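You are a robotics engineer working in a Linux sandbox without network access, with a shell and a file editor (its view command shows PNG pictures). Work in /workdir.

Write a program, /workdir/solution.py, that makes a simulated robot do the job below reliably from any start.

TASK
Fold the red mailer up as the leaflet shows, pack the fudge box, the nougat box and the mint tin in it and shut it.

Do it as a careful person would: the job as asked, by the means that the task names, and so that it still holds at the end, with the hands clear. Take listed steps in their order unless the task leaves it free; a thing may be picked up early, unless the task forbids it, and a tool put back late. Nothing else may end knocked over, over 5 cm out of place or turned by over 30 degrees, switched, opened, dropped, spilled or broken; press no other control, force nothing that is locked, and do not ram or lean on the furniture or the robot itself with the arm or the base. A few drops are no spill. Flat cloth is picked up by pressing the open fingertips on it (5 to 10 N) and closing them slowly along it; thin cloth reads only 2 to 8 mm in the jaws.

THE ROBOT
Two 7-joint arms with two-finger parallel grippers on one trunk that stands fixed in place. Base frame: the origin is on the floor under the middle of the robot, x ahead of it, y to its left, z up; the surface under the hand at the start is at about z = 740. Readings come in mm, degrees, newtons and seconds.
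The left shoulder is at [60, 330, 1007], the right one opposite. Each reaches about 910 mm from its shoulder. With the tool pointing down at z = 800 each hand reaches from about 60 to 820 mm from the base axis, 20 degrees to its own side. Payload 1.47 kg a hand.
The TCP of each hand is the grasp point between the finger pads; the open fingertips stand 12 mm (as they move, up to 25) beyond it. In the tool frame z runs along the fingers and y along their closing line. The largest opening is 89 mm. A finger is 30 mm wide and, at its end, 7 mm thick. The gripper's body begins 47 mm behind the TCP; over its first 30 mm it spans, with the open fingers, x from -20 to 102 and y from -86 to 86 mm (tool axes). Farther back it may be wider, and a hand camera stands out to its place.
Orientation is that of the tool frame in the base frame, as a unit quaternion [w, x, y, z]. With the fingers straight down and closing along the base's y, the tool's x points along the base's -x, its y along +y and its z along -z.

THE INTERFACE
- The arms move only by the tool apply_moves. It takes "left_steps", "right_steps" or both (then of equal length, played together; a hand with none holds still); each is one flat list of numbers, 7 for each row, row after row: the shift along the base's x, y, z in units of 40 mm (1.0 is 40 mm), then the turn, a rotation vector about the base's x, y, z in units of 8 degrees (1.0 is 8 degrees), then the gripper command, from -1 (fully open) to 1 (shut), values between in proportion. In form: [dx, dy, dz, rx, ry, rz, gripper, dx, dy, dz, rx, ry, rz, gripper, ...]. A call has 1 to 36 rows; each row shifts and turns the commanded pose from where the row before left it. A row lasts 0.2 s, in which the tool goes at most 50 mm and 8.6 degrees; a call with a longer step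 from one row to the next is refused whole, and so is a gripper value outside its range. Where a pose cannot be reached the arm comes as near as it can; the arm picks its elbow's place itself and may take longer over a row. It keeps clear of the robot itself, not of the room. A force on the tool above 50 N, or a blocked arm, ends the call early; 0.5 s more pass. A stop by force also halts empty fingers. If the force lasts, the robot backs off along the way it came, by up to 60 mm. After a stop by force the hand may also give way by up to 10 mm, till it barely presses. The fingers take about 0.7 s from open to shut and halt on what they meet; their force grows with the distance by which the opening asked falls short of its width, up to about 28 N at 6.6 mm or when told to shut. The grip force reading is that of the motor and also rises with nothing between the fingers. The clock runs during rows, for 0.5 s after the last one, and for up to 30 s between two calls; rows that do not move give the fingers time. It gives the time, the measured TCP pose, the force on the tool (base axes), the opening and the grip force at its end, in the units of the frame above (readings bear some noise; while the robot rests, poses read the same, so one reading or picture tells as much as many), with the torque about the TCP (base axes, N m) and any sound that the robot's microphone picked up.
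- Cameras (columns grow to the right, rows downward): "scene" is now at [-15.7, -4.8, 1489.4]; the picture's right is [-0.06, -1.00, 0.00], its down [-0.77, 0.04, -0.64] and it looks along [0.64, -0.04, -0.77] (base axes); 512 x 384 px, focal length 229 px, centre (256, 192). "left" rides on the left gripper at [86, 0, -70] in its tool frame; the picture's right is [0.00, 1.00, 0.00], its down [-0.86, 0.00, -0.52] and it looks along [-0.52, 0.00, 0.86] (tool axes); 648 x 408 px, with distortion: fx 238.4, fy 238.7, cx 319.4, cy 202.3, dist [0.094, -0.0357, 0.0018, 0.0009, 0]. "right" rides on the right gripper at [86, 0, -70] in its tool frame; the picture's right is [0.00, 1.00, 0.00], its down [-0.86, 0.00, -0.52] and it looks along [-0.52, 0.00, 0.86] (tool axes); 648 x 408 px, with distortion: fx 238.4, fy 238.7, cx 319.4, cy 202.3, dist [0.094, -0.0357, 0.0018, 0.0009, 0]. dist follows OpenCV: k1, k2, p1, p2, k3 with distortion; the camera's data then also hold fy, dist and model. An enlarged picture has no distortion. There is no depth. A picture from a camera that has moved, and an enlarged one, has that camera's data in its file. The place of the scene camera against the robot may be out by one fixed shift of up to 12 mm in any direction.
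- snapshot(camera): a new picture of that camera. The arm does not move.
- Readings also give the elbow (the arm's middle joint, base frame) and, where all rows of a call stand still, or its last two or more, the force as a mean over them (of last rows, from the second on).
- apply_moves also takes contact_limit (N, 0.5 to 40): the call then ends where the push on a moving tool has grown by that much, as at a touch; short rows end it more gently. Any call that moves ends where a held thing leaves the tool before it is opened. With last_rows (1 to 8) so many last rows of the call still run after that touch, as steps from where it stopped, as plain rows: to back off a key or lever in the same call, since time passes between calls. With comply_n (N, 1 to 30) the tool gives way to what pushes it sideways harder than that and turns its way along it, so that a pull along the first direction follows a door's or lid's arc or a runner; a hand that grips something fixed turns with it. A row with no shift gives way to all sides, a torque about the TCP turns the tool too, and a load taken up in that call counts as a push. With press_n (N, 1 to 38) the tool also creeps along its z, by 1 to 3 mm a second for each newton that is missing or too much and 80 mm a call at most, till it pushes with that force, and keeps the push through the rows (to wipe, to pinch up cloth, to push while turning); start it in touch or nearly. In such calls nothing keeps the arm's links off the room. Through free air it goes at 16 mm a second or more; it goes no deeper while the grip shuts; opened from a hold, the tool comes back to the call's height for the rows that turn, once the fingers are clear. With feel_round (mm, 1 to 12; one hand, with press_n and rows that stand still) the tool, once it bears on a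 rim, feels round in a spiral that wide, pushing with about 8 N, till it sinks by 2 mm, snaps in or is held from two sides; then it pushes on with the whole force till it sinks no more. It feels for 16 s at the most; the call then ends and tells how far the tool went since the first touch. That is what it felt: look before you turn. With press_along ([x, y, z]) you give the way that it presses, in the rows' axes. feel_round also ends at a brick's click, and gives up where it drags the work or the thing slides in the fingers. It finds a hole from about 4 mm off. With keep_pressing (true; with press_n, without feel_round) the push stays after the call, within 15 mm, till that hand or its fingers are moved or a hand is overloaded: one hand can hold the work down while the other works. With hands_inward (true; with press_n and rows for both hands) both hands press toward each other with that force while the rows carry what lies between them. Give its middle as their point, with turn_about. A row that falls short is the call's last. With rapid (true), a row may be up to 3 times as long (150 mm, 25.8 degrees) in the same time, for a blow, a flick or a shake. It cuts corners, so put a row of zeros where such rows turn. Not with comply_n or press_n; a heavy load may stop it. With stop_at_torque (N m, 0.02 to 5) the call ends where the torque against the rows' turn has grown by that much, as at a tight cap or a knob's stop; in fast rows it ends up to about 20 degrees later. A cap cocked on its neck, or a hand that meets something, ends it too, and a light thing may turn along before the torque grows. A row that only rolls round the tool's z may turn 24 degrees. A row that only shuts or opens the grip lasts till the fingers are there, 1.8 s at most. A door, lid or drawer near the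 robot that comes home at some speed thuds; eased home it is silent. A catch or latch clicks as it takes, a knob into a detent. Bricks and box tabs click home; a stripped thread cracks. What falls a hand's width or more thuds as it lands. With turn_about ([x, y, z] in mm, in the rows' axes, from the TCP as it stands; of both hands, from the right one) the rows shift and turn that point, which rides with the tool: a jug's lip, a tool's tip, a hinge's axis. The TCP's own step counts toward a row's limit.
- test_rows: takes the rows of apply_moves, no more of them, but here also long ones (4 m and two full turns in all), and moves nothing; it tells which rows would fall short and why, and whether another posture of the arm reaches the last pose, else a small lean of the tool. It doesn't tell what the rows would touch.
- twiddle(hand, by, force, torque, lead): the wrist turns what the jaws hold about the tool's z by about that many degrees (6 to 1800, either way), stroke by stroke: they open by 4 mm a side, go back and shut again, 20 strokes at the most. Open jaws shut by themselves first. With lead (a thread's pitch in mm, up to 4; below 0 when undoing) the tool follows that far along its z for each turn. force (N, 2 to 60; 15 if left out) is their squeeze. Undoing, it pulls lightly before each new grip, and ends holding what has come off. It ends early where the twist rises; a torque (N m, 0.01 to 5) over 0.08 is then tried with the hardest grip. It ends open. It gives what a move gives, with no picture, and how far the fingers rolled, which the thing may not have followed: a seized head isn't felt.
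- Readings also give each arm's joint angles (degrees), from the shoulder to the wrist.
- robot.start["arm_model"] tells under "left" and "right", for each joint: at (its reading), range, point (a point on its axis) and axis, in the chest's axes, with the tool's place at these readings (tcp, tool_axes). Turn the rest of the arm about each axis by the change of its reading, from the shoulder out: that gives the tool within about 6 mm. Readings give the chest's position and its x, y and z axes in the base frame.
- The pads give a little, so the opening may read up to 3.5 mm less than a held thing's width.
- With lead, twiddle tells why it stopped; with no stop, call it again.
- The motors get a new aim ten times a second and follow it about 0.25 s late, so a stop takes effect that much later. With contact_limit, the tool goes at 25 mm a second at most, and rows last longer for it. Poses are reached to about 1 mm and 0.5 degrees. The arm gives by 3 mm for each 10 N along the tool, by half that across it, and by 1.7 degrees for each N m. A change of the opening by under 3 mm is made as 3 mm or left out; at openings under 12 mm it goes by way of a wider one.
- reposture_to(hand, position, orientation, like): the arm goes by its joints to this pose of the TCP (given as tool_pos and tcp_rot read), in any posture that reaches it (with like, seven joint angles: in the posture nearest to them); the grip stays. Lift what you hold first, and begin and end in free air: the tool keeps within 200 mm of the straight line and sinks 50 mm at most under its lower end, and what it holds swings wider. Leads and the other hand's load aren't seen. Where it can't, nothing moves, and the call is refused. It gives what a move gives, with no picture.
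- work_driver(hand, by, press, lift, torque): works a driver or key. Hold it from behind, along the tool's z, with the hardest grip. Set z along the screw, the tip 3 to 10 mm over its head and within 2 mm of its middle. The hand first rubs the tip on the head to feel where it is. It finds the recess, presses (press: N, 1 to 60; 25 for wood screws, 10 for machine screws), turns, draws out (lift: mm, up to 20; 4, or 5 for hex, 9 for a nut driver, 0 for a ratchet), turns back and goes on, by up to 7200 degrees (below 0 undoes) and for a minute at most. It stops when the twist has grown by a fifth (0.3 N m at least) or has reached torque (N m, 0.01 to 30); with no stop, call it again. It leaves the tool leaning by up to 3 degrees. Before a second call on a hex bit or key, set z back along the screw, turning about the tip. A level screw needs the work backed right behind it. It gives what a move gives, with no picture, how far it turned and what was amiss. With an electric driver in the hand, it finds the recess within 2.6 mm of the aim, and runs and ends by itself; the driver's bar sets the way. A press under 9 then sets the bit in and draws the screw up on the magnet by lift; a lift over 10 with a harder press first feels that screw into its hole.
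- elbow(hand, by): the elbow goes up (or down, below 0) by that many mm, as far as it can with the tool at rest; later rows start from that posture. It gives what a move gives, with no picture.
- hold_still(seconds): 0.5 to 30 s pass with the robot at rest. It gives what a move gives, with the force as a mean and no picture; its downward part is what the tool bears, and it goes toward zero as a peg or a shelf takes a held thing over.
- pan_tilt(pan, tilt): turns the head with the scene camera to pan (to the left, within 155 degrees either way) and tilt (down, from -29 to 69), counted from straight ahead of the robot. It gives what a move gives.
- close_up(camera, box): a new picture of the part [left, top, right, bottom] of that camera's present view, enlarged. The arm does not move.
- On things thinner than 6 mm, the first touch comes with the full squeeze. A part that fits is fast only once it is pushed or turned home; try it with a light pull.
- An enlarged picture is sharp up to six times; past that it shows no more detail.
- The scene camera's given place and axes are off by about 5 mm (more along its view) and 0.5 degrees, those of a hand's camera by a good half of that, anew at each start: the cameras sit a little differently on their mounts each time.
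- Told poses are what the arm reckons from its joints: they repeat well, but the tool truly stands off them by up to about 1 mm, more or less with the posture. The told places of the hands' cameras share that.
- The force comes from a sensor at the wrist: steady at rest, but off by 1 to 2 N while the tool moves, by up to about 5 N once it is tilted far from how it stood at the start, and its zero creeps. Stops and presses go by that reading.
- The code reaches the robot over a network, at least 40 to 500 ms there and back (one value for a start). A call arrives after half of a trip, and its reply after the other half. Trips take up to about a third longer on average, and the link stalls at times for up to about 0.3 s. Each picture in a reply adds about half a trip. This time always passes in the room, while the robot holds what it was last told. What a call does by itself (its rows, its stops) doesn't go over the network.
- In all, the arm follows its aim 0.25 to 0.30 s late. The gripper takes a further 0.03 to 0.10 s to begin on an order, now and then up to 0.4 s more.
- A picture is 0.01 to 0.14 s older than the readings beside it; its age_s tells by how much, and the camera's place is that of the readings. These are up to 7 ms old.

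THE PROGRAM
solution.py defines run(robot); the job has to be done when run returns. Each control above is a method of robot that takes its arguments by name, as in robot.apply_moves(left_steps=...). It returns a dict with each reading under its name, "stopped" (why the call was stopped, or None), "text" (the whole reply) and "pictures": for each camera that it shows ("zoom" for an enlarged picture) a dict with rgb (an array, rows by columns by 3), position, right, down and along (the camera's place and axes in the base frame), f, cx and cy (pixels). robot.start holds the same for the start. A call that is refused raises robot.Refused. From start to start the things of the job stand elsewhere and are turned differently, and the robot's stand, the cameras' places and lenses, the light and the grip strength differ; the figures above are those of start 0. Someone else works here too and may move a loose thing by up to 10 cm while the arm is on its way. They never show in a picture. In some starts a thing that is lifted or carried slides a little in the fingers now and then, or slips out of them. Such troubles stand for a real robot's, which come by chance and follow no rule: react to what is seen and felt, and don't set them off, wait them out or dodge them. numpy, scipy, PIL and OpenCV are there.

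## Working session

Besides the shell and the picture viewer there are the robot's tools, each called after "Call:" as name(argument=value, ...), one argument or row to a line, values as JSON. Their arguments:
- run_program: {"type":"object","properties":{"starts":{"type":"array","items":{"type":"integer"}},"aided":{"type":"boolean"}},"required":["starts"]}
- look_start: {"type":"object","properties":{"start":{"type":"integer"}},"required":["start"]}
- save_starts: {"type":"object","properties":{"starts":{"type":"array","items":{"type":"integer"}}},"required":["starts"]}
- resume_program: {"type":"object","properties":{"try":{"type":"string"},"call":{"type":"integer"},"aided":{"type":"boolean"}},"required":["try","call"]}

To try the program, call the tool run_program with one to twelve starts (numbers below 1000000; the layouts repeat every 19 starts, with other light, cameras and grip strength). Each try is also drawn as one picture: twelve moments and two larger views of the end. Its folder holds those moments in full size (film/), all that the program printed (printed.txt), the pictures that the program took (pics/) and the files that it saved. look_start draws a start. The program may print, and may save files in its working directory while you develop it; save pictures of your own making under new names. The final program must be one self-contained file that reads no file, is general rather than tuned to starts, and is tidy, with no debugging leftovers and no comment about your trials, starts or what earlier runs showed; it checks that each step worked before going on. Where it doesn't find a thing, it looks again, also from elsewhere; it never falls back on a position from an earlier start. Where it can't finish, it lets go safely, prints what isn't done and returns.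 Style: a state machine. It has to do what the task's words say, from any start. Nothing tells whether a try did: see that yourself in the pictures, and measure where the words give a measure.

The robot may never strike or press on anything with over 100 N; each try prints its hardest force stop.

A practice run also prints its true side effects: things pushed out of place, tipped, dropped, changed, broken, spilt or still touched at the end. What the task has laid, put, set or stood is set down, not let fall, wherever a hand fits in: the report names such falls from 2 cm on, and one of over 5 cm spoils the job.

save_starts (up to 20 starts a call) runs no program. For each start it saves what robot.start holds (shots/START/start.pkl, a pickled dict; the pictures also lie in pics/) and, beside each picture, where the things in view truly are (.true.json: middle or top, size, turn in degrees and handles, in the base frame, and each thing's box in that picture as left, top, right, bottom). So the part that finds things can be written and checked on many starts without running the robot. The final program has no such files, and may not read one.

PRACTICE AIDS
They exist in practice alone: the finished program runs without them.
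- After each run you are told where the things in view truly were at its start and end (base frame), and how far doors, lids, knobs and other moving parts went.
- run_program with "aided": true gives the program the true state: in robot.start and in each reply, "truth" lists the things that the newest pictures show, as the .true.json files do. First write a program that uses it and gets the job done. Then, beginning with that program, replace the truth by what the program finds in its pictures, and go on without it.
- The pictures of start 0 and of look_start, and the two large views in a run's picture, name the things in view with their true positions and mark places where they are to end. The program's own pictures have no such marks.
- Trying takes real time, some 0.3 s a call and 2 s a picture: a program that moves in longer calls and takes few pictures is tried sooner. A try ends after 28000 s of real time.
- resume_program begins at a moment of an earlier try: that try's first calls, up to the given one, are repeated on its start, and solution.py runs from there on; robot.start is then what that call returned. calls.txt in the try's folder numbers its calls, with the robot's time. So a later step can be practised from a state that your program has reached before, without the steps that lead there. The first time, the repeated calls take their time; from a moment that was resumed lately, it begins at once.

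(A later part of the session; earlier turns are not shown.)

```bash
cd /workdir && cat src/job.py | head -520
```

```text
# ---------------------------------------------------------------- poses on the mailer, for the left hand

FINGER = np.array([(0, 0, 0), (0, 4, 0), (0, 13, -8.5)])  # a fingertip's outline, from its pad's edge
LOOK = Pose((-40, 190, 170), tool(-90, 0, 62), 80)
SURVEY = [Pose((30, 200, 210), tool(-90, 0, 60), OPEN), Pose((30, 170, 220), tool(-160), OPEN),
          Pose((80, 150, 220), tool(-25, 0, 10), OPEN)]
HOLD_DOWN = Pose((0, 84, 61), tool(-90, 0, 86), 70, (-15, 0, 0))
# The lid's way down: how far it gapes, how far the flap is folded, and the fingers' distances from their crease.
LEADING = [(65, 108, 32, 24), (46, 113, 32, 28), (35, 114, 32, 32), (25, 110, 28, 30), (18, 105, 21, 28)]
# A side's way over: the angles of its two upper creases, the inner finger's distance from the second, and the
# outer finger's Y. Pushing near the creases first bends the wall's top, which later draws the tab into its slot.
BENDING = [(8, 7, 42, None), (20, 15, 30, None), (35, 25, 20, 104), (50, 30, 14, 104)]
ROLLING = [(70, 30, 9, 97), (90, 32, 7, 92), (90, 40, 42, 92), (88, 67, 46, 92), (80, 88, 43, 92), (75, 107, 39, 95)]
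LEAN = 32.0  # of the hand that holds the front wall, to leave the other hand room
INSET = 72.0  # of the floor's middle from the table's edge, so that the front wall overhangs


def on_front_wall(angle, along, normal=0.0, y=0.0):
    """A point `along` the front wall from its crease and `normal` off its middle plane, inward."""
    return np.array([-HALF_X - along * cos(angle) + normal * sin(angle), y,
                     CARD / 2 + along * sin(angle) + normal * cos(angle)])


def on_back_wall(angle, along, normal=0.0, y=0.0):
    return on_front_wall(angle, along, normal, y) * (-1, 1, 1)


def under_front_wall(angle):
    """One finger's pad under the front wall's rim."""
    lean = np.interp(angle, (0, 90, 135), (35, 38, 45))
    overlap = np.interp(angle, (0, 55), (14, 11))
    axes = tool(-90, -lean)
    if angle < 90 - lean:
        return Pose(on_front_wall(angle, WALL, -CARD / 2, 30) + overlap * axes[:, 2], axes, 28, (0, 14, 0))
    return Pose(on_front_wall(angle, WALL - overlap, -CARD / 2, 30), axes, 28, (0, 14, 0))


def handle(angle, lean, opening=0.0):
    """The grip on the front wall, with the wall at that angle and the wrist leaning out."""
    return Pose(on_front_wall(angle, 27, 0, 40), tool(-90, angle - 90, lean), opening)


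def behind_flap(angle, along=176.0):
    """Shut fingers behind the flap, or nearer the floor, with the back wall, lid and flap in line at that angle."""
    swing = np.interp(angle, (70, 146), (0, -32))  # keeps the wrist away from the shoulder
    return Pose(on_back_wall(angle, along, -9, 52), rot("z", swing) @ tool(-90, 0, 65), 0)


def behind_back_wall(angle, y=66.0):
    """Shut fingers behind the back wall; farther out they keep higher, over whatever lies on the table."""
    return Pose(on_back_wall(angle, 40, -CARD / 2, y) + (0, 0, 0.4 * (y - 66)), tool(-90, 0, 68), 0, (0, 13, 0))


def behind_ear(back, wall, angle, radius=30.0):
    """A fingertip's upper corner behind an ear that is folded to that angle; the lower corner clears the side."""
    x, y, _ = on_front_wall(wall, 30, radius * sin(angle), 85 + radius * cos(angle))
    if back:
        return Pose((-x, y, 34), rot("z", np.interp(angle, (20, 100), (0, 25))) @ tool(-90, 0, 55), 0, (15, 0, 0))
    return Pose((x, y, 31), tool(-90, 0, 45), 0, (15, 0, 0))


def against_side(point, normal, lean, opening):
    """The inner finger touching the side's outer face at that point."""
    axes, profile = tool(-180, 0, lean), FINGER * (1, -1, 1)
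    return Pose(point, axes, opening, profile[np.argmin(profile @ axes.T @ normal)] - (0, opening / 2, 0))


def raising_side(angle):
    """Shut fingers under the side, which is straight and raised to that angle."""
    along, normal = np.array([0, cos(angle), sin(angle)]), np.array([0, sin(angle), -cos(angle)])
    lean = np.interp(angle, (20, 70), (38, 18))
    crease = np.array([np.interp(angle, (20, 60), (-26, -16)), HALF_Y, CARD / 2]) + normal * CARD / 2
    if angle < 90 - lean:
        return Pose(crease + 121.5 * along, tool(-180, 0, lean), 0, (0, -13, -16))
    return against_side(crease + 108 * along, normal, lean, 0)


def rolling_side(top, inner, reach, backing):
    """The inner finger `reach` along the inner wall, with the two creases at these angles. The outer finger backs
    the outer wall at Y = `backing`, or else the fingers are shut."""
    angle = top + inner
    along, normal = np.array([0, -sin(angle), cos(angle)]), np.array([0, cos(angle), sin(angle)])
    crease = np.array([-16, HALF_Y - 6.5 * sin(top), 59.75 + 6.5 * cos(top)])
    point = crease + reach * along + normal * CARD / 2
    lean = np.interp(angle, (110, 150, 170, 180), (18, 0, 0, -5))
    return against_side(point, normal, lean, (backing - point[1]) / cos(lean) if backing else 0)


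def swinging(part, angle, opening=None):
    """The front finger on a wing or the flap, folded to that angle; in the lid's frame.

    Unless the opening is given, the rear finger keeps behind the lid and backs it at the last.
    """
    crease, outward, lean, ahead, aside = {"wing": ((0, 77, 52), (0, 1, 0), 88, 36, 32),
                                           "flap": ((0, -10, LID), (0, 0, 1), 0, 40, 34)}[part]
    axes, outward, forward = tool(-90, 0, lean), np.array(outward, float), np.array([-1.0, 0, 0])
    normal = outward * sin(angle) - forward * cos(angle)
    point = crease + aside * cos(angle) * outward + ahead * sin(angle) * forward + normal * CARD / 2
    if opening is None:
        opening = ahead + 14.0 if angle < 100 else np.interp(angle, (100, 130), (14, 2)) - point[0]
    profile = FINGER if opening else np.vstack([FINGER, FINGER * (1, -1, 1)])
    return Pose(point, axes, opening, profile[np.argmin(profile @ axes.T @ normal)] + (0, opening / 2, 0))


def at_flap(wall, gape, flap, along, normal=CARD / 2):
    """A point `along` the flap from its crease, or back along the lid if negative; the lid gapes by that angle."""
    slope = gape - flap if along > 0 else gape
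    return (on_back_wall(wall, WALL, 0, -10) + LID * np.array([-cos(gape), 0, sin(gape)])
            + along * np.array([-cos(slope), 0, sin(slope)]) + normal * np.array([sin(slope), 0, cos(slope)]))


def astride(front, rear):
    """The two fingertips at these points."""
    x, _, z = rear - front
    return Pose((front + rear) / 2, tool(-90, -np.degrees(np.arctan2(z, x))), np.hypot(x, z))


def on_lid(gape):
    """The rear fingertip on the lid, the other one well in front of the mailer."""
    return Pose(at_flap(90, gape, 0, -28), tool(-90, -20), 72, (0, -36, 0))


# ---------------------------------------------------------------- the job

class Job:
    """Each state is a method that does one step, checks it and names the next state."""

    def __init__(self, robot):
        self.robot = robot
        self.arms = Arms(robot)
        self.left, self.right = self.arms.hands
        self.mailer = {"x": 550.0, "y": 0.0, "z": 740.0, "yaw": 0.0}  # with its creases and the cameras' mounts
        self.items = [Item("fudge box", (74, 40, 20), None, -1), Item("mint tin", (60, 40, 18), GREEN, 1),
                      Item("nougat box", (76, 36, 19), BLUE, 0)]
        self.packed = []
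        self.views = []
        self.bench = None  # where the mailer is worked on
        self.holder = self.held_at = None  # the hand on the front wall, and the mailer's frame when it took hold
        self.lean = self.rest_angle = 0.0  # of that hand, and of the wall when it is let go
        self.load = None  # the hand that carries an item, its grip, and the frames that the item has passed

    def run(self, state="survey"):
        visits = {}
        while state != "done":
            visits[state] = visits.get(state, 0) + 1
            if visits[state] > (9 if state == "pack" else 4):
                break
            try:
                state = getattr(self, state)()
            except (Trouble, self.robot.Refused) as trouble:
                print(f"{state.replace('_', ' ')}: {trouble}")
                if not self.clear_hands():
                    break
        if state == "done":
            print("The mailer is folded, packed and shut.")
        else:
            self.clear_hands()
            print(f"Not done: {state.replace('_', ' ')} and all that follows. The mailer is not shut.")

    # -- moving

    @property
    def box(self):
        return placed(self.mailer)

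    def near_and_far(self):
        """The hand on the side where the mailer is worked on, and the other one."""
        return self.arms.hands[::1 if self.bench.origin[1] > 0 else -1]

    def go(self, hand, path, frame=None, **options):
        return self.arms.move(frame or self.box, {hand: path}, **options)

    def both(self, pose, frame, **options):
        self.arms.move(frame, dict.fromkeys(self.arms.hands, pose), **options)

    def press(self, hand, pose, by, frame=None):
        """Press down at the pose, aiming `by` past it."""
        self.go(hand, pose.moved((0, 0, 10)), frame, step=15)
        before = self.arms.read(hand, "ft_force")[2]
        self.go(hand, pose.moved(by), frame, step=3.5)
        if self.arms.read(hand, "ft_force")[2] - before < 4:
            raise Trouble("the fingers met nothing to press on")

    def take_hold(self, hand, lean=LEAN):
        """Grip the front wall and set it upright."""
        if self.holder is not hand:
            self.let_go()
            self.look("front wall")
            grip = handle(self.mailer["front wall"], lean, 36)
            self.go(hand, [grip.moved(draw=110), grip.moved(draw=60)])
            self.go(hand, grip, step=15)
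            self.holder, self.held_at, self.lean = hand, self.box, lean
            if not 1 < self.arms.grip(hand, 0) < 6:
                raise Trouble("the front wall is not in the jaws")
            self.rest_angle, self.mailer["front wall"] = self.mailer["front wall"], 90.0
            self.go(hand, handle(90, lean), turn=4)

    def let_go(self):
        if self.holder:
            hand, self.holder = self.holder, None
            self.go(hand, handle(self.rest_angle, self.lean), self.held_at, turn=4)
            self.arms.grip(hand, 36)
            self.go(hand, handle(self.rest_angle, self.lean, 36).moved(draw=70), self.held_at, step=15)
            self.mailer["front wall"] = self.rest_angle

    def clear_hands(self):
        """Let go of everything and draw back. Returns whether that worked."""
        try:
            if self.load:
                self.put_back()
            for hand in sorted(self.arms.hands, key=lambda hand: hand is self.holder):
                if hand is self.holder:
                    self.let_go()
                elif hand.position[2] < self.mailer["z"] + 160:
                    self.arms.grip(hand, min(OPEN, max(hand.opening, self.arms.read(hand, "opening")) + 16))
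                    self.arms.shift(hand, -75 * hand.axes[:, 2] + (0, 0, 10))
                self.arms.shift(hand, (0, 0, max(0.0, self.mailer["z"] + 240 - hand.position[2])))
        except (Trouble, self.robot.Refused) as trouble:
            print(f"drawing back: {trouble}")
            return False
        return True

    # -- looking

    def snap(self, camera):
        return View(camera, self.robot.snapshot(camera=camera)["pictures"][camera])

    def look(self, *creases, twice=False):
        """Measure where the mailer is and how those creases stand, with the cameras of the free hands.

        Looking twice adds a view from farther back, which shows what the first one sees edge-on.
        """
        free = [hand for hand in self.arms.hands if hand is not self.holder]
        over = Frame(np.maximum(self.box.origin, (445, -np.inf, 0)), self.bench.axes)
        for pose, reach, turn in ((LOOK, 126, 32), (LOOK.moved((0, 20, 90)), 266, 64)):
            self.views = []
            for place in [pose.moved((100, 10, 0))] * twice + [pose]:
                self.arms.move(over, dict.fromkeys(free, place))
                for hand in free:
                    self.arms.settle(hand, over, place)
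                self.views += [self.snap(hand.name) for hand in free]
            state, share = self.measure(self.mailer, creases)
            if share < 0.6:
                state, share = self.measure(search_mailer(self.views, self.mailer, (reach, reach), turn)[0], creases)
            if share >= 0.6:
                self.mailer = state
                return
        raise Trouble("the mailer doesn't look as it should")

    def measure(self, guess, creases):
        spread = {"x": 8, "y": 8, "yaw": 3, **dict.fromkeys(creases, 10)}
        state, _ = fit(self.views, mailer_faces, RED, guess, spread, (14, 10, 7))
        state.update({crease: guess.get(crease, 0.0) for crease in creases})
        for crease in creases:
            state = likeliest_bend(self.views, state, crease, state[crease] + np.arange(-96, 49, 8))
        return fit(self.views, mailer_faces, RED, state, spread, (10, 7, 5, 3, 3))

    def expect(self, crease, low, high):
        if not low <= self.mailer[crease] <= high:
            raise Trouble(f"the {crease} stands at {self.mailer[crease]:.0f} degrees")

    # -- states: getting ready

    def survey(self):
        """Find the blank and the items, and calibrate the hands' cameras on the blank."""
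        whole = {**self.mailer, "x": 550.0, "y": 0.0, "yaw": 0.0}
        for pan in (0, 30, -30):
            self.robot.pan_tilt(pan=pan, tilt=50)
            rough, score = search_mailer([self.snap(name) for name in ("scene", "left", "right")], whole, (300, 400), 88)
            if score > 0.8:
                break
        else:
            raise Trouble("the mailer is not to be seen")
        over = Frame((np.clip(rough["x"], 445, 530), np.clip(rough["y"], -100, 100), rough["z"]))
        for hand in sorted(self.arms.hands, key=lambda hand: hand.side * (rough["y"] - hand.position[1]), reverse=True):
            self.arms.unwind(hand, over, SURVEY[0])
        views = []
        for pose in SURVEY:
            self.both(pose, over)
            views += [self.snap(hand.name) for hand in self.arms.hands]
        mounts = {(hand.name, name): 3.0 if "shift" in name else 0.4 for hand in self.arms.hands for name in MOUNT}
        state, share = fit(views, mailer_faces, RED, search_mailer(views[:4], rough, (112, 112), 24)[0],
                           {"x": 8, "y": 8, "z": 3, "yaw": 3, **mounts}, (14, 10, 7, 5, 3, 3, 2))
        if share < 0.7:
            raise Trouble("the pictures of the blank don't agree")
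        self.mailer = state
        for item in self.items:
            item.search(views[2:4], {**state, "x": state["x"] + 40}, (170, 450))
        return "find_edge"

    def find_edge(self):
        """Feel for the table's front edge, and choose a place on it with room on both sides."""
        over = placed({**self.mailer, "y": 0, "yaw": 0})
        left, right = (over.out(hand.flip @ self.feel_edge(hand, over)) for hand in self.arms.hands)
        yaw = np.degrees(np.arctan2(right[0] - left[0], left[1] - right[1]))
        edge = Frame(((left[0] + right[0]) / 2, 0, self.mailer["z"]), rot("z", yaw))
        here = self.mailer["y"]
        sides = [y for item in self.items if item.state for y in block_faces(item.size, placed(item.state))[0][:, 1]]
        least = max([y for y in sides if y < here], default=here - 258) + 258
        most = min([y for y in sides if y > here], default=here + 258) - 258
        self.bench = Frame(edge.out((INSET, np.clip(0, least, most) if least < most else (least + most) / 2, 0)), edge.axes)
        return "align"

    def feel_edge(self, hand, frame):
        self.go(self.arms.other(hand), LOOK.moved((50, 0, 0)), frame)
        for x in (-190, -230, -270):
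            above = Pose((x, 100, 25), tool(-90), 0)
            self.go(hand, [above.moved((0, 0, 60)), above.moved((0, 0, -15))], frame)
            if not self.go(hand, above.moved((0, 0, -39)), frame, step=3, touch=4):
                touched = self.go(hand, above.moved((110, 0, -39)), frame, step=1.5, touch=4)
                tip = self.arms.tip(hand, frame)
                self.go(hand, [Pose(tip + (-10, 0, z), above.axes, 0) for z in (0, 100)], frame)
                if touched:
                    return tip + (14, 0, 0)
                break
        raise Trouble("the table's edge is not to be felt")

    def align(self):
        """Slide the flat blank to the bench, with a hand on each side wall."""
        press = Pose((0, 112, CARD), tool(0), 0)
        for _ in range(5):
            self.look()
            box = self.box
            shift, turn = self.bench.origin - box.origin, self.bench.yaw - box.yaw
            if np.all(np.abs(shift @ self.bench.axes) < (3.5, 8, 5)) and abs(turn) < 1.5:
                return "raise_front_wall"
            goal = Frame(box.origin + 1.1 * shift * (1, 1, 0), rot("z", box.yaw + 1.1 * turn))
            self.both(press.moved((0, 0, 70)), box)
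            self.both(press.moved((0, 0, 8)), box)
            self.both(press.moved((0, 0, -4)), box, step=3)
            self.both(press.moved((0, 0, -4)), goal, step=8, turn=2.5)
            self.both(press.moved((0, 0, 40)), goal, step=10)
            self.mailer.update(x=self.bench.origin[0], y=self.bench.origin[1], yaw=self.bench.yaw)
        raise Trouble("the blank doesn't stay at the table's edge")

    # -- states: folding

    def raise_front_wall(self):
        holder, lifter = self.near_and_far()
        self.look("front wall")
        first = max(0.0, self.mailer["front wall"] - 8)
        if first == 0 and np.linalg.norm(self.bench.into(self.box.origin)[:2]) > 12:
            return "align"
        hold, start = Pose((17, -5, CARD), tool(-90, 25, 35), 0, (-15, -4, 0)), under_front_wall(first)
        above = Pose((-100, 50, 130), tool(-90), start.opening)
        self.arms.move(self.box, {holder: [hold.moved((0, 80, 110)), hold.moved((0, 0, 20))],
                                  lifter: [above, start.moved((-20, 0, 30))]})
        self.press(holder, hold, (-4, 0, -9))
        self.go(lifter, [start.moved((-20, 0, 0)), start.moved((-4, 0, 0))], step=8)
        self.go(lifter, [under_front_wall(a) for a in (10, 20, 35, 55, 75, 95, 115, 128, 138) if a > first], step=5)
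        self.arms.wait(8)
        self.go(lifter, [under_front_wall(a) for a in (120, 100, 80, 65)] + [under_front_wall(65).moved(draw=50)], step=10)
        self.go(holder, hold.moved((0, 0, 30)), step=10)
        self.arms.move(self.box, {holder: hold.moved((0, 80, 110)), lifter: above})
        self.mailer["front wall"] = 79.0
        self.look("front wall")
        self.expect("front wall", 66, 100)
        return "raise_back_wall"

    def raise_back_wall(self):
        lifter, holder = self.near_and_far()
        self.look("front wall", "back wall")
        first = max(9.0, self.mailer["back wall"] - 8)
        start = behind_flap(first)
        if first > 9:
            self.go(lifter, [start.moved((0, 110, 30)), start.moved((0, 60, 0)), start], step=15)
        else:
            self.tip_onto(holder, lifter, start)
        floor = Pose((-2, 10, CARD), tool(-90, 0, 15), 0, (-15, 0, 0))
        side = Pose((0, 170, CARD), tool(-90, 0, 35), 50, (-15, 0, 0))
        if first < 30:
            self.go(holder, floor.moved((0, 25, 75)))
            self.press(holder, floor, (0, 0, -6))
            self.go(lifter, [behind_flap(a) for a in [*np.arange(first + 6, 81, 5), *range(75, 34, -5)]], step=16)
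            self.go(holder, [floor.moved((0, 5, 20)), floor.moved((0, 80, 40))])
        self.press(holder, side, (0, -3, -7))
        self.go(lifter, [behind_flap(a) for a in np.linspace(max(first, 35), 134, 21)], step=16)
        self.go(lifter, behind_flap(130, 100), step=8)
        self.press(lifter, behind_flap(128, 62), (-6.5, 0, -26))
        self.arms.wait(10)
        self.go(lifter, [behind_flap(124, 62), behind_flap(124, 176)], step=10)
        self.go(lifter, [behind_flap(a) for a in range(120, 69, -5)] + [behind_flap(70).moved((0, 110, 0))], step=16)
        self.go(holder, side.moved((0, 0, 40)), step=10)
        self.mailer.update({"back wall": 87.0, "left back ear": -13.0, "right back ear": -13.0})
        self.look("front wall", "back wall", "lid")
        self.expect("back wall", 76, 105)
        return "make_room"

    def tip_onto(self, holder, lifter, peg):
        """Rock the blank over the table's edge, so that the flap lifts and the other hand gets under it."""
        self.take_hold(holder, 0)
        brink = Frame(self.bench.out((21 - INSET, 0, 0)), self.bench.axes)
        self.arms.move(brink, {holder: handle(85, 0), lifter: peg.moved((0, 60, 60))}, step=15)
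        self.go(holder, handle(90, 0), brink.turned("y", -19, (-21, 0, 0)), turn=3)
        self.go(lifter, [peg.moved((0, 40, 8)), peg], brink, step=15)
        self.go(holder, handle(85, 0), brink, turn=3)
        self.held_at = Frame(self.bench.out((np.interp(self.bench.origin[0], (450, 550), (4, -10)), 0, 0)), self.bench.axes)
        self.arms.move(self.held_at, {holder: handle(85, 0), lifter: peg}, step=10)
        self.mailer.update(x=self.held_at.origin[0], y=self.held_at.origin[1], yaw=self.held_at.yaw)
        self.let_go()

    def make_room(self):
        """Slide the mailer away from the robot, if it is too near for the arms to reach it from the sides."""
        distance = 445 + abs(self.bench.origin[1]) / 4
        if self.mailer["x"] < distance - 15:
            _, hand = self.near_and_far()
            self.take_hold(hand, 0)
            self.held_at = Frame(self.bench.out((distance - self.bench.origin[0], 0, 0)), self.bench.axes)
            self.go(hand, handle(90, 0), self.held_at, step=10)
            self.mailer.update(x=self.held_at.origin[0], y=self.held_at.origin[1], yaw=self.held_at.yaw)
            self.let_go()
        return "fold_left_ears"

    def fold_left_ears(self):
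        self.fold_ears(self.left)
        return "fold_right_ears"

    def fold_right_ears(self):
        self.fold_ears(self.right)
        return "right_back_wall"

    def fold_ears(self, hand):
        self.take_hold(self.arms.other(hand))
        ears = [f"{hand.name} front ear", f"{hand.name} back ear"]
        self.look("back wall")
        for back, ear in enumerate(ears):
            if self.mailer.get(ear, 0) < 60:
                wall, far = (np.clip(self.mailer["back wall"], 70, 86), 150) if back else (90, 140)
                start = behind_ear(back, wall, -40, 38)
                self.go(hand, [start.moved((0, 60, 25)), start])
                self.go(hand, [behind_ear(back, wall, a) for a in range(-10, far + 1, 10)], step=6)
                self.arms.wait(6)
                self.go(hand, [behind_ear(back, wall, a) for a in range(far - 20, 49, -20)], step=12)
                self.go(hand, behind_ear(back, wall, 50).moved((0, 70, 25)))
                self.mailer[ear] = 86.0
        self.look("back wall", *ears, twice=True)
        for ear in ears:
            self.expect(ear, 60, 140)

    def right_back_wall(self):
        """Folding the ears draws the back wall open; it has to stand upright before the sides close."""
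        self.take_hold(self.left)
        self.look("back wall")
        first = self.mailer["back wall"] - 14
        self.go(self.right, [behind_back_wall(first, y) for y in (150, 100, 66)], step=20)
        self.go(self.right, [behind_back_wall(80), behind_back_wall(94)], step=4)
        self.arms.wait(4)
        self.go(self.right, [behind_back_wall(65, y) for y in (66, 100, 150)], step=15)
        self.mailer["back wall"] = 87.0
        self.look("back wall")
        self.expect("back wall", 76, 100)
        return "fold_right_side"

    def fold_right_side(self):
        self.fold_side(self.right)
        return "fold_left_side"

    def fold_left_side(self):
        self.fold_side(self.left)
        return "check_sides"

    def fold_side(self, hand):
        """Raise a side, roll its inner wall down over the ears and press the tab home."""
        side = f"{hand.name} outer wall"
        if not self.holder:
            self.look("front wall", side)
        if self.mailer.get(side, 0) < 80:
            self.take_hold(self.arms.other(hand))
            self.look("back wall", side)
            if self.mailer[side] < 18:
                self.raise_side(hand)
            else:
                self.catch_side(hand, self.mailer[side])
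            self.mailer.update(bent(side, 48.0))
            self.roll_side(hand)
            self.mailer.update(bent(side, 88.0))
            self.look("back wall", side)
            self.expect(side, 80, 100)
            self.rest_angle = 90.0
        self.press_top(hand)

    def roll_side(self, hand):
        for at in ROLLING:
            self.go(hand, rolling_side(*at), step=4)
            self.arms.wait(0.5)
        pinch = Pose((-16, 84.75, 24), tool(-180), 0)
        self.go(hand, pinch.moved(opening=13), step=2)
        if self.arms.grip(hand, 0) > 14:
            raise Trouble("the side is not between the fingers")
        self.go(hand, pinch.moved((0, 0, -10)), step=2)
        self.arms.grip(hand, 26)
        self.go(hand, pinch.moved((0, 0, 60), opening=26), step=15)

    def raise_side(self, hand):
        """The holder tips the mailer, so that the hand gets under the flat side."""
        start = raising_side(13)
        self.go(hand, [start.moved((0, 35, 130)), start.moved((0, 8, 0), 50)])
        self.go(self.holder, handle(90, LEAN), self.held_at.turned("x", 7.5 * hand.side, (0, -95 * hand.side, 0)), turn=2)
        self.go(hand, [start.moved((0, 8, 0)), start], step=10)
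        self.go(self.holder, handle(90, LEAN).moved((0, 0, -2)), self.held_at, turn=2)
        self.go(hand, [raising_side(a) for a in range(20, 91, 10)] + [rolling_side(*at) for at in BENDING], step=8)

    def catch_side(self, hand, angle):
        """Set a side upright that is creased already and leans out at that angle."""
        catch = Pose((-16, 93, 48), tool(-180, 0, 18), 60, (0, 30, 0))
        frames = [self.box.turned("x", (a - 90) * hand.side, (0, HALF_Y * hand.side, CARD / 2))
                  for a in np.linspace(angle, 90, 4)]
        self.go(hand, [catch.moved((0, 10, 40), draw=60), catch.moved((0, 10, 0))], frames[0], step=15)
        for frame in frames:
            self.go(hand, catch, frame, step=8)

    def check_sides(self):
        """The sides have to stand by themselves."""
        self.let_go()
        self.look("back wall", "left outer wall", "right outer wall")
        for hand in self.arms.hands:
            if self.mailer[f"{hand.name} outer wall"] < 80:
                return f"fold_{hand.name}_side"
        self.mailer.update({"left outer wall": 90.0, "right outer wall": 90.0})
```

```bash
cd /workdir && cat src/job.py | tail -n +520
```

```text
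        self.mailer.update({"left outer wall": 90.0, "right outer wall": 90.0})
        return "pack"

    def press_top(self, hand):
        top = Pose((-14, 82, 61), tool(-180), 0)
        self.go(hand, [top.moved((-10, 40, 70)), top.moved((0, 0, 30))])
        self.press(hand, top, (0, 0, -8))
        self.arms.wait(1.5)
        self.go(hand, [top.moved((0, 0, 20)), top.moved((-10, 60, 70))], step=20)

    # -- states: packing

    def pack(self):
        """Pack the next item: the two outer ones first, then the one between them."""
        item = self.items[len(self.packed)]
        if not self.lies_inside(item):
            self.pick(item)
            self.place(item)
            if not self.lies_inside(item):
                item.state = None
                raise Trouble(f"the {item.name} is not in the mailer")
        for _ in range(3):
            if self.leaves_room(item):
                self.packed.append(item)
                return "pack" if len(self.packed) < len(self.items) else "fold_flap"
            self.nudge(item)
            self.lies_inside(item)
        raise Trouble(f"the {item.name} doesn't lie in its place")

    def lies_inside(self, item):
        self.look("back wall", "lid")
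        return item.search(self.views, {**self.mailer, "z": self.mailer["z"] + CARD}, (21, 63))

    def leaves_room(self, item):
        """Whether the item is clear of where the flap, the wings and the middle item go."""
        x, y, _ = self.box.into(block_faces(item.size, placed(item.state))[0]).T
        return x.min() > -40.5 and np.abs(y).max() < 72 and (not item.slot or np.min(item.slot * y) > 18.5)

    def spot(self, item):
        """The frame on the mailer's floor where the item is to lie."""
        if item.slot:
            y = item.slot * (24 + item.size[1] / 2)
        else:
            y = np.mean([self.box.into(placed(other.state).origin)[1] for other in self.packed])
        return Frame(self.box.out((3, y, CARD)), self.box.axes)

    def pick(self, item):
        """Grip the item across its width and lift it."""
        length, width, height = item.size
        grip = Pose((-7, 0, 7 if item.slot else height - 8.5), tool(-180, -8), width + 12)
        if not item.state:
            self.search_table(item)
        hand = self.left if self.box.into(placed(item.state).origin)[1] > 0 else self.right
        aimed = None
        for _ in range(5):
            yaw = (item.state["yaw"] * hand.side + 10) % 180 - 10
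            frame = placed({**item.state, "yaw": yaw * hand.side})
            if aimed and np.linalg.norm(frame.origin - aimed.origin) < 6 and abs(frame.yaw - aimed.yaw) < 8:
                break
            self.go(hand, [grip.moved((0, 0, 75 if aimed else 130), opening=OPEN)], frame)
            aimed = frame
            if not item.search([self.snap(hand.name)], item.state, (126, 126)):
                item.state = None
                raise Trouble(f"the {item.name} is not where it was")
        self.go(hand, grip.moved((0, 0, 30)), frame, step=15)
        if self.go(hand, grip, frame, step=4, touch=8):
            raise Trouble(f"the fingers landed on the {item.name}")
        if self.arms.grip(hand, width - 3) > width + 3:
            raise Trouble(f"the {item.name} sits askew in the jaws")
        self.load = hand, grip.moved(opening=width - 3), [frame]
        self.carry(item, Frame(frame.origin + (0, 0, 30), frame.axes), step=10)

    def carry(self, item, frame, **options):
        """Bring the item onto that frame. Returns whether it touched something."""
        hand, grip, trail = self.load
        touched = self.go(hand, grip, frame, **options)
        trail += [] if touched else [frame]
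        if self.arms.read(hand, "grasp_force") < 1.5 and self.arms.read(hand, "opening") < grip.opening + 1:
            self.load = None
            raise Trouble(f"the {item.name} is not in the jaws")
        return touched

    def search_table(self, item):
        for shift in ((30, 0, 0), (130, 130, 30)):
            self.both(SURVEY[1].moved(shift), self.box)
            views = [self.snap(hand.name) for hand in self.arms.hands]
            self.both(LOOK, self.box)
            if item.search(views, {**self.mailer, "x": self.mailer["x"] + 150}, (230, 520)):
                return
        raise Trouble(f"the {item.name} is not to be seen")

    def put_back(self):
        """Take the item back the way it came."""
        (hand, grip, trail), self.load = self.load, None
        for frame in trail[:0:-1]:
            self.go(hand, grip, frame, step=15, turn=6)
        self.go(hand, grip, trail[0], step=3, touch=4)

    def place(self, item):
        """Turn the item where the camera clears the wing, carry it low, and set it down inside.

        Beside a wall the hand leans inward, since the fingers' backs slope.
        """
        hand, grip, trail = self.load
        width = item.size[1]
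        spot = self.spot(item).turned("x", 15 * item.slot, (0, -item.slot * width / 2, 0))

        def aside(y):
            return y * hand.side - self.box.into(spot.origin)[1]

        def shifted(x, y, z):
            return Frame(spot.origin + self.box.axes @ (x, y, z), spot.axes)

        self.carry(item, shifted(-25, aside(max(300, abs(self.box.into(trail[0].origin)[1]))), 28), step=20, turn=6)
        self.carry(item, shifted(-25, aside(170), 28), step=20)
        self.carry(item, shifted(-25, aside(170), 78), step=20)
        self.carry(item, shifted(-25, 0, 78), step=20)
        self.carry(item, shifted(-2, 0, 68), step=10)
        if self.carry(item, shifted(0, 0, 30), step=5, touch=5):
            raise Trouble(f"the {item.name} met the mailer's rim")
        self.carry(item, shifted(0, 0, 0 if item.slot else 23 - grip.point[2]), step=2.5, touch=4)
        self.arms.grip(hand, width + 6)
        self.load = None
        self.go(hand, grip.moved(opening=width + 6), shifted(-2, 0, 35), step=8)
        self.go(hand, grip.moved(opening=width + 6), shifted(-30, 0, 130))

    def nudge(self, item):
        """Draw the item to its place with the shut fingers on its top."""
        goal = self.spot(item)
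        here = placed({**item.state, "yaw": (item.state["yaw"] - goal.yaw + 90) % 180 - 90 + goal.yaw})
        hand = self.left if self.box.into(here.origin)[1] > 0 else self.right
        top = Pose((-10, 0, item.size[2]), tool(-180, -8), 0)
        self.go(hand, [top.moved((-20, 0, 110)), top.moved((0, 0, 30))], here)
        self.go(hand, top.moved((0, 0, -4)), here, step=3, touch=5)
        top.point[2] = self.arms.tip(hand, here)[2] - 1.5
        self.go(hand, top, here)
        self.go(hand, top, goal, step=3, turn=2)
        self.go(hand, [top.moved((0, 0, 30)), top.moved((-20, 0, 110))], goal, step=15)

    # -- states: shutting

    def lid_frame(self):
        """Origin on the lid's crease, Z up the lid, X out of its back."""
        wall = self.mailer["back wall"]
        return Frame(self.box.out(on_back_wall(wall, WALL)), self.box.axes @ rot("y", 90 - wall - self.mailer["lid"]))

    def fold_flap(self):
        """Fold the flap only a little, so that it will hold the lid shut; then one wing, in the same hold."""
        hand, holder = self.near_and_far()
        wing = f"{hand.name} wing"
        self.look("back wall", "lid")
        lid = self.lid_frame()
        hold, between = Pose((0, 60, 54), tool(-90, 0, 88), 44), Pose((40, 170, 160), tool(-90, 0, 50), 0)
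        self.arms.move(lid, {holder: [hold.moved(draw=100), hold.moved(draw=12)], hand: between}, step=20)
        self.go(holder, hold.moved(opening=14), lid, step=4)
        if not 1 < self.arms.grip(holder, 0) < 6:
            raise Trouble("the lid is not in the jaws")
        self.crease(hand, lid, "flap", 120)
        self.go(hand, [swinging("flap", 40, 0).moved(draw=40), between], lid)
        if self.mailer.get(wing, 0) < 30:
            self.fold_wing(hand, lid)
        self.arms.grip(holder, 20)
        self.go(holder, [hold.moved(draw=25, opening=20), hold.moved(draw=85, opening=30)], lid, step=15)
        self.mailer.update({"flap": 57.0, wing: 94.0})
        self.look("back wall", "lid", "flap", wing)
        self.expect("flap", 35, 95)
        return "fold_wings"

    def fold_wings(self):
        """The wings have to stand square to the lid to clear the side walls."""
        for hand in self.arms.hands:
            wing, holder = f"{hand.name} wing", self.arms.other(hand)
            if self.mailer.get(wing, 0) < 82:
                self.look("back wall", "lid", wing)
                self.hold_down(holder)
                self.fold_wing(hand, self.lid_frame())
                self.stop_holding_down(holder)
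                self.mailer[wing] = 94.0
                self.look("back wall", "lid", wing)
                self.expect(wing, 82, 125)
        return "shut_lid"

    def hold_down(self, hand):
        self.go(hand, HOLD_DOWN.moved((0, 60, 12)), step=20)
        self.press(hand, HOLD_DOWN, (0, 0, -7))

    def stop_holding_down(self, hand):
        self.go(hand, [HOLD_DOWN.moved((0, 0, 8)), HOLD_DOWN.moved((0, 70, 15))], step=10)

    def crease(self, hand, lid, part, far):
        """Bend a wing or the flap over with shut fingers."""
        start = swinging(part, 0, 0).moved((14, 0, 0))
        self.go(hand, [start.moved(draw=50), start], lid, step=20)
        self.go(hand, [swinging(part, a, 0) for a in np.linspace(0, far, 9)], lid, step=7)
        self.go(hand, [swinging(part, a, 0) for a in np.linspace(far, 40, 5)[1:]], lid, step=12)

    def fold_wing(self, hand, lid):
        self.crease(hand, lid, "wing", 140)
        self.go(hand, swinging("wing", 40), lid, step=12)
        self.arms.grip(hand, hand.opening)
        self.go(hand, [swinging("wing", a) for a in (60, 80, 100, 115, 130, 145, 165)], lid, step=6)
        self.arms.wait(4)
        back = [swinging("wing", a) for a in (140, 120, 100, 75)]
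        self.go(hand, back + [back[-1].moved(draw=70)], lid, step=12)

    def shut_lid(self):
        """Lead the lid down with the flap bent in, so that it passes inside the front wall, and press it shut."""
        hand, holder = self.near_and_far()
        self.look("back wall", "lid", "flap")
        wall = self.mailer["back wall"]
        gape = 180 - wall - self.mailer["lid"]
        self.hold_down(holder)
        self.go(hand, [Pose((30, 150, 225), tool(-90, 0, 30), 50), Pose((20, -10, 215), tool(-90), 50)])
        if gape > 25:
            if gape > 70:
                first = astride(at_flap(wall, gape, 113, 31), at_flap(wall, gape, 113, -12))
                wide = first.moved((10, 0, 0), opening=first.opening + 16)
            else:
                rim = at_flap(wall, gape, self.mailer["flap"], FLAP)
                first = astride(rim + (0, 0, -18), at_flap(wall, gape, 0, -18))
                wide = first.moved((0, 0, 2), opening=first.opening + 10)
            self.go(hand, wide.moved(draw=45))
            self.go(hand, [wide, first], step=5)
            for lid, flap, front, rear in LEADING:
                if lid < gape:
                    self.go(hand, astride(at_flap(wall, lid, flap, front), at_flap(wall, lid, flap, -rear)), step=4, turn=4)
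                    self.arms.wait(0.5)
        self.go(hand, on_lid(min(gape + 10, 15) if gape > 25 else gape + 25), step=4)
        self.go(hand, on_lid(-8), step=3)
        self.arms.wait(6)
        self.go(hand, [on_lid(15), on_lid(15).moved((0, 0, 60))], step=8)
        self.stop_holding_down(holder)
        self.mailer.update({"back wall": 90.0, "lid": 91.0, "flap": 89.0})
        self.look("lid")
        self.expect("lid", 85, 100)
        return "done"


def run(robot):
    Job(robot).run()
```

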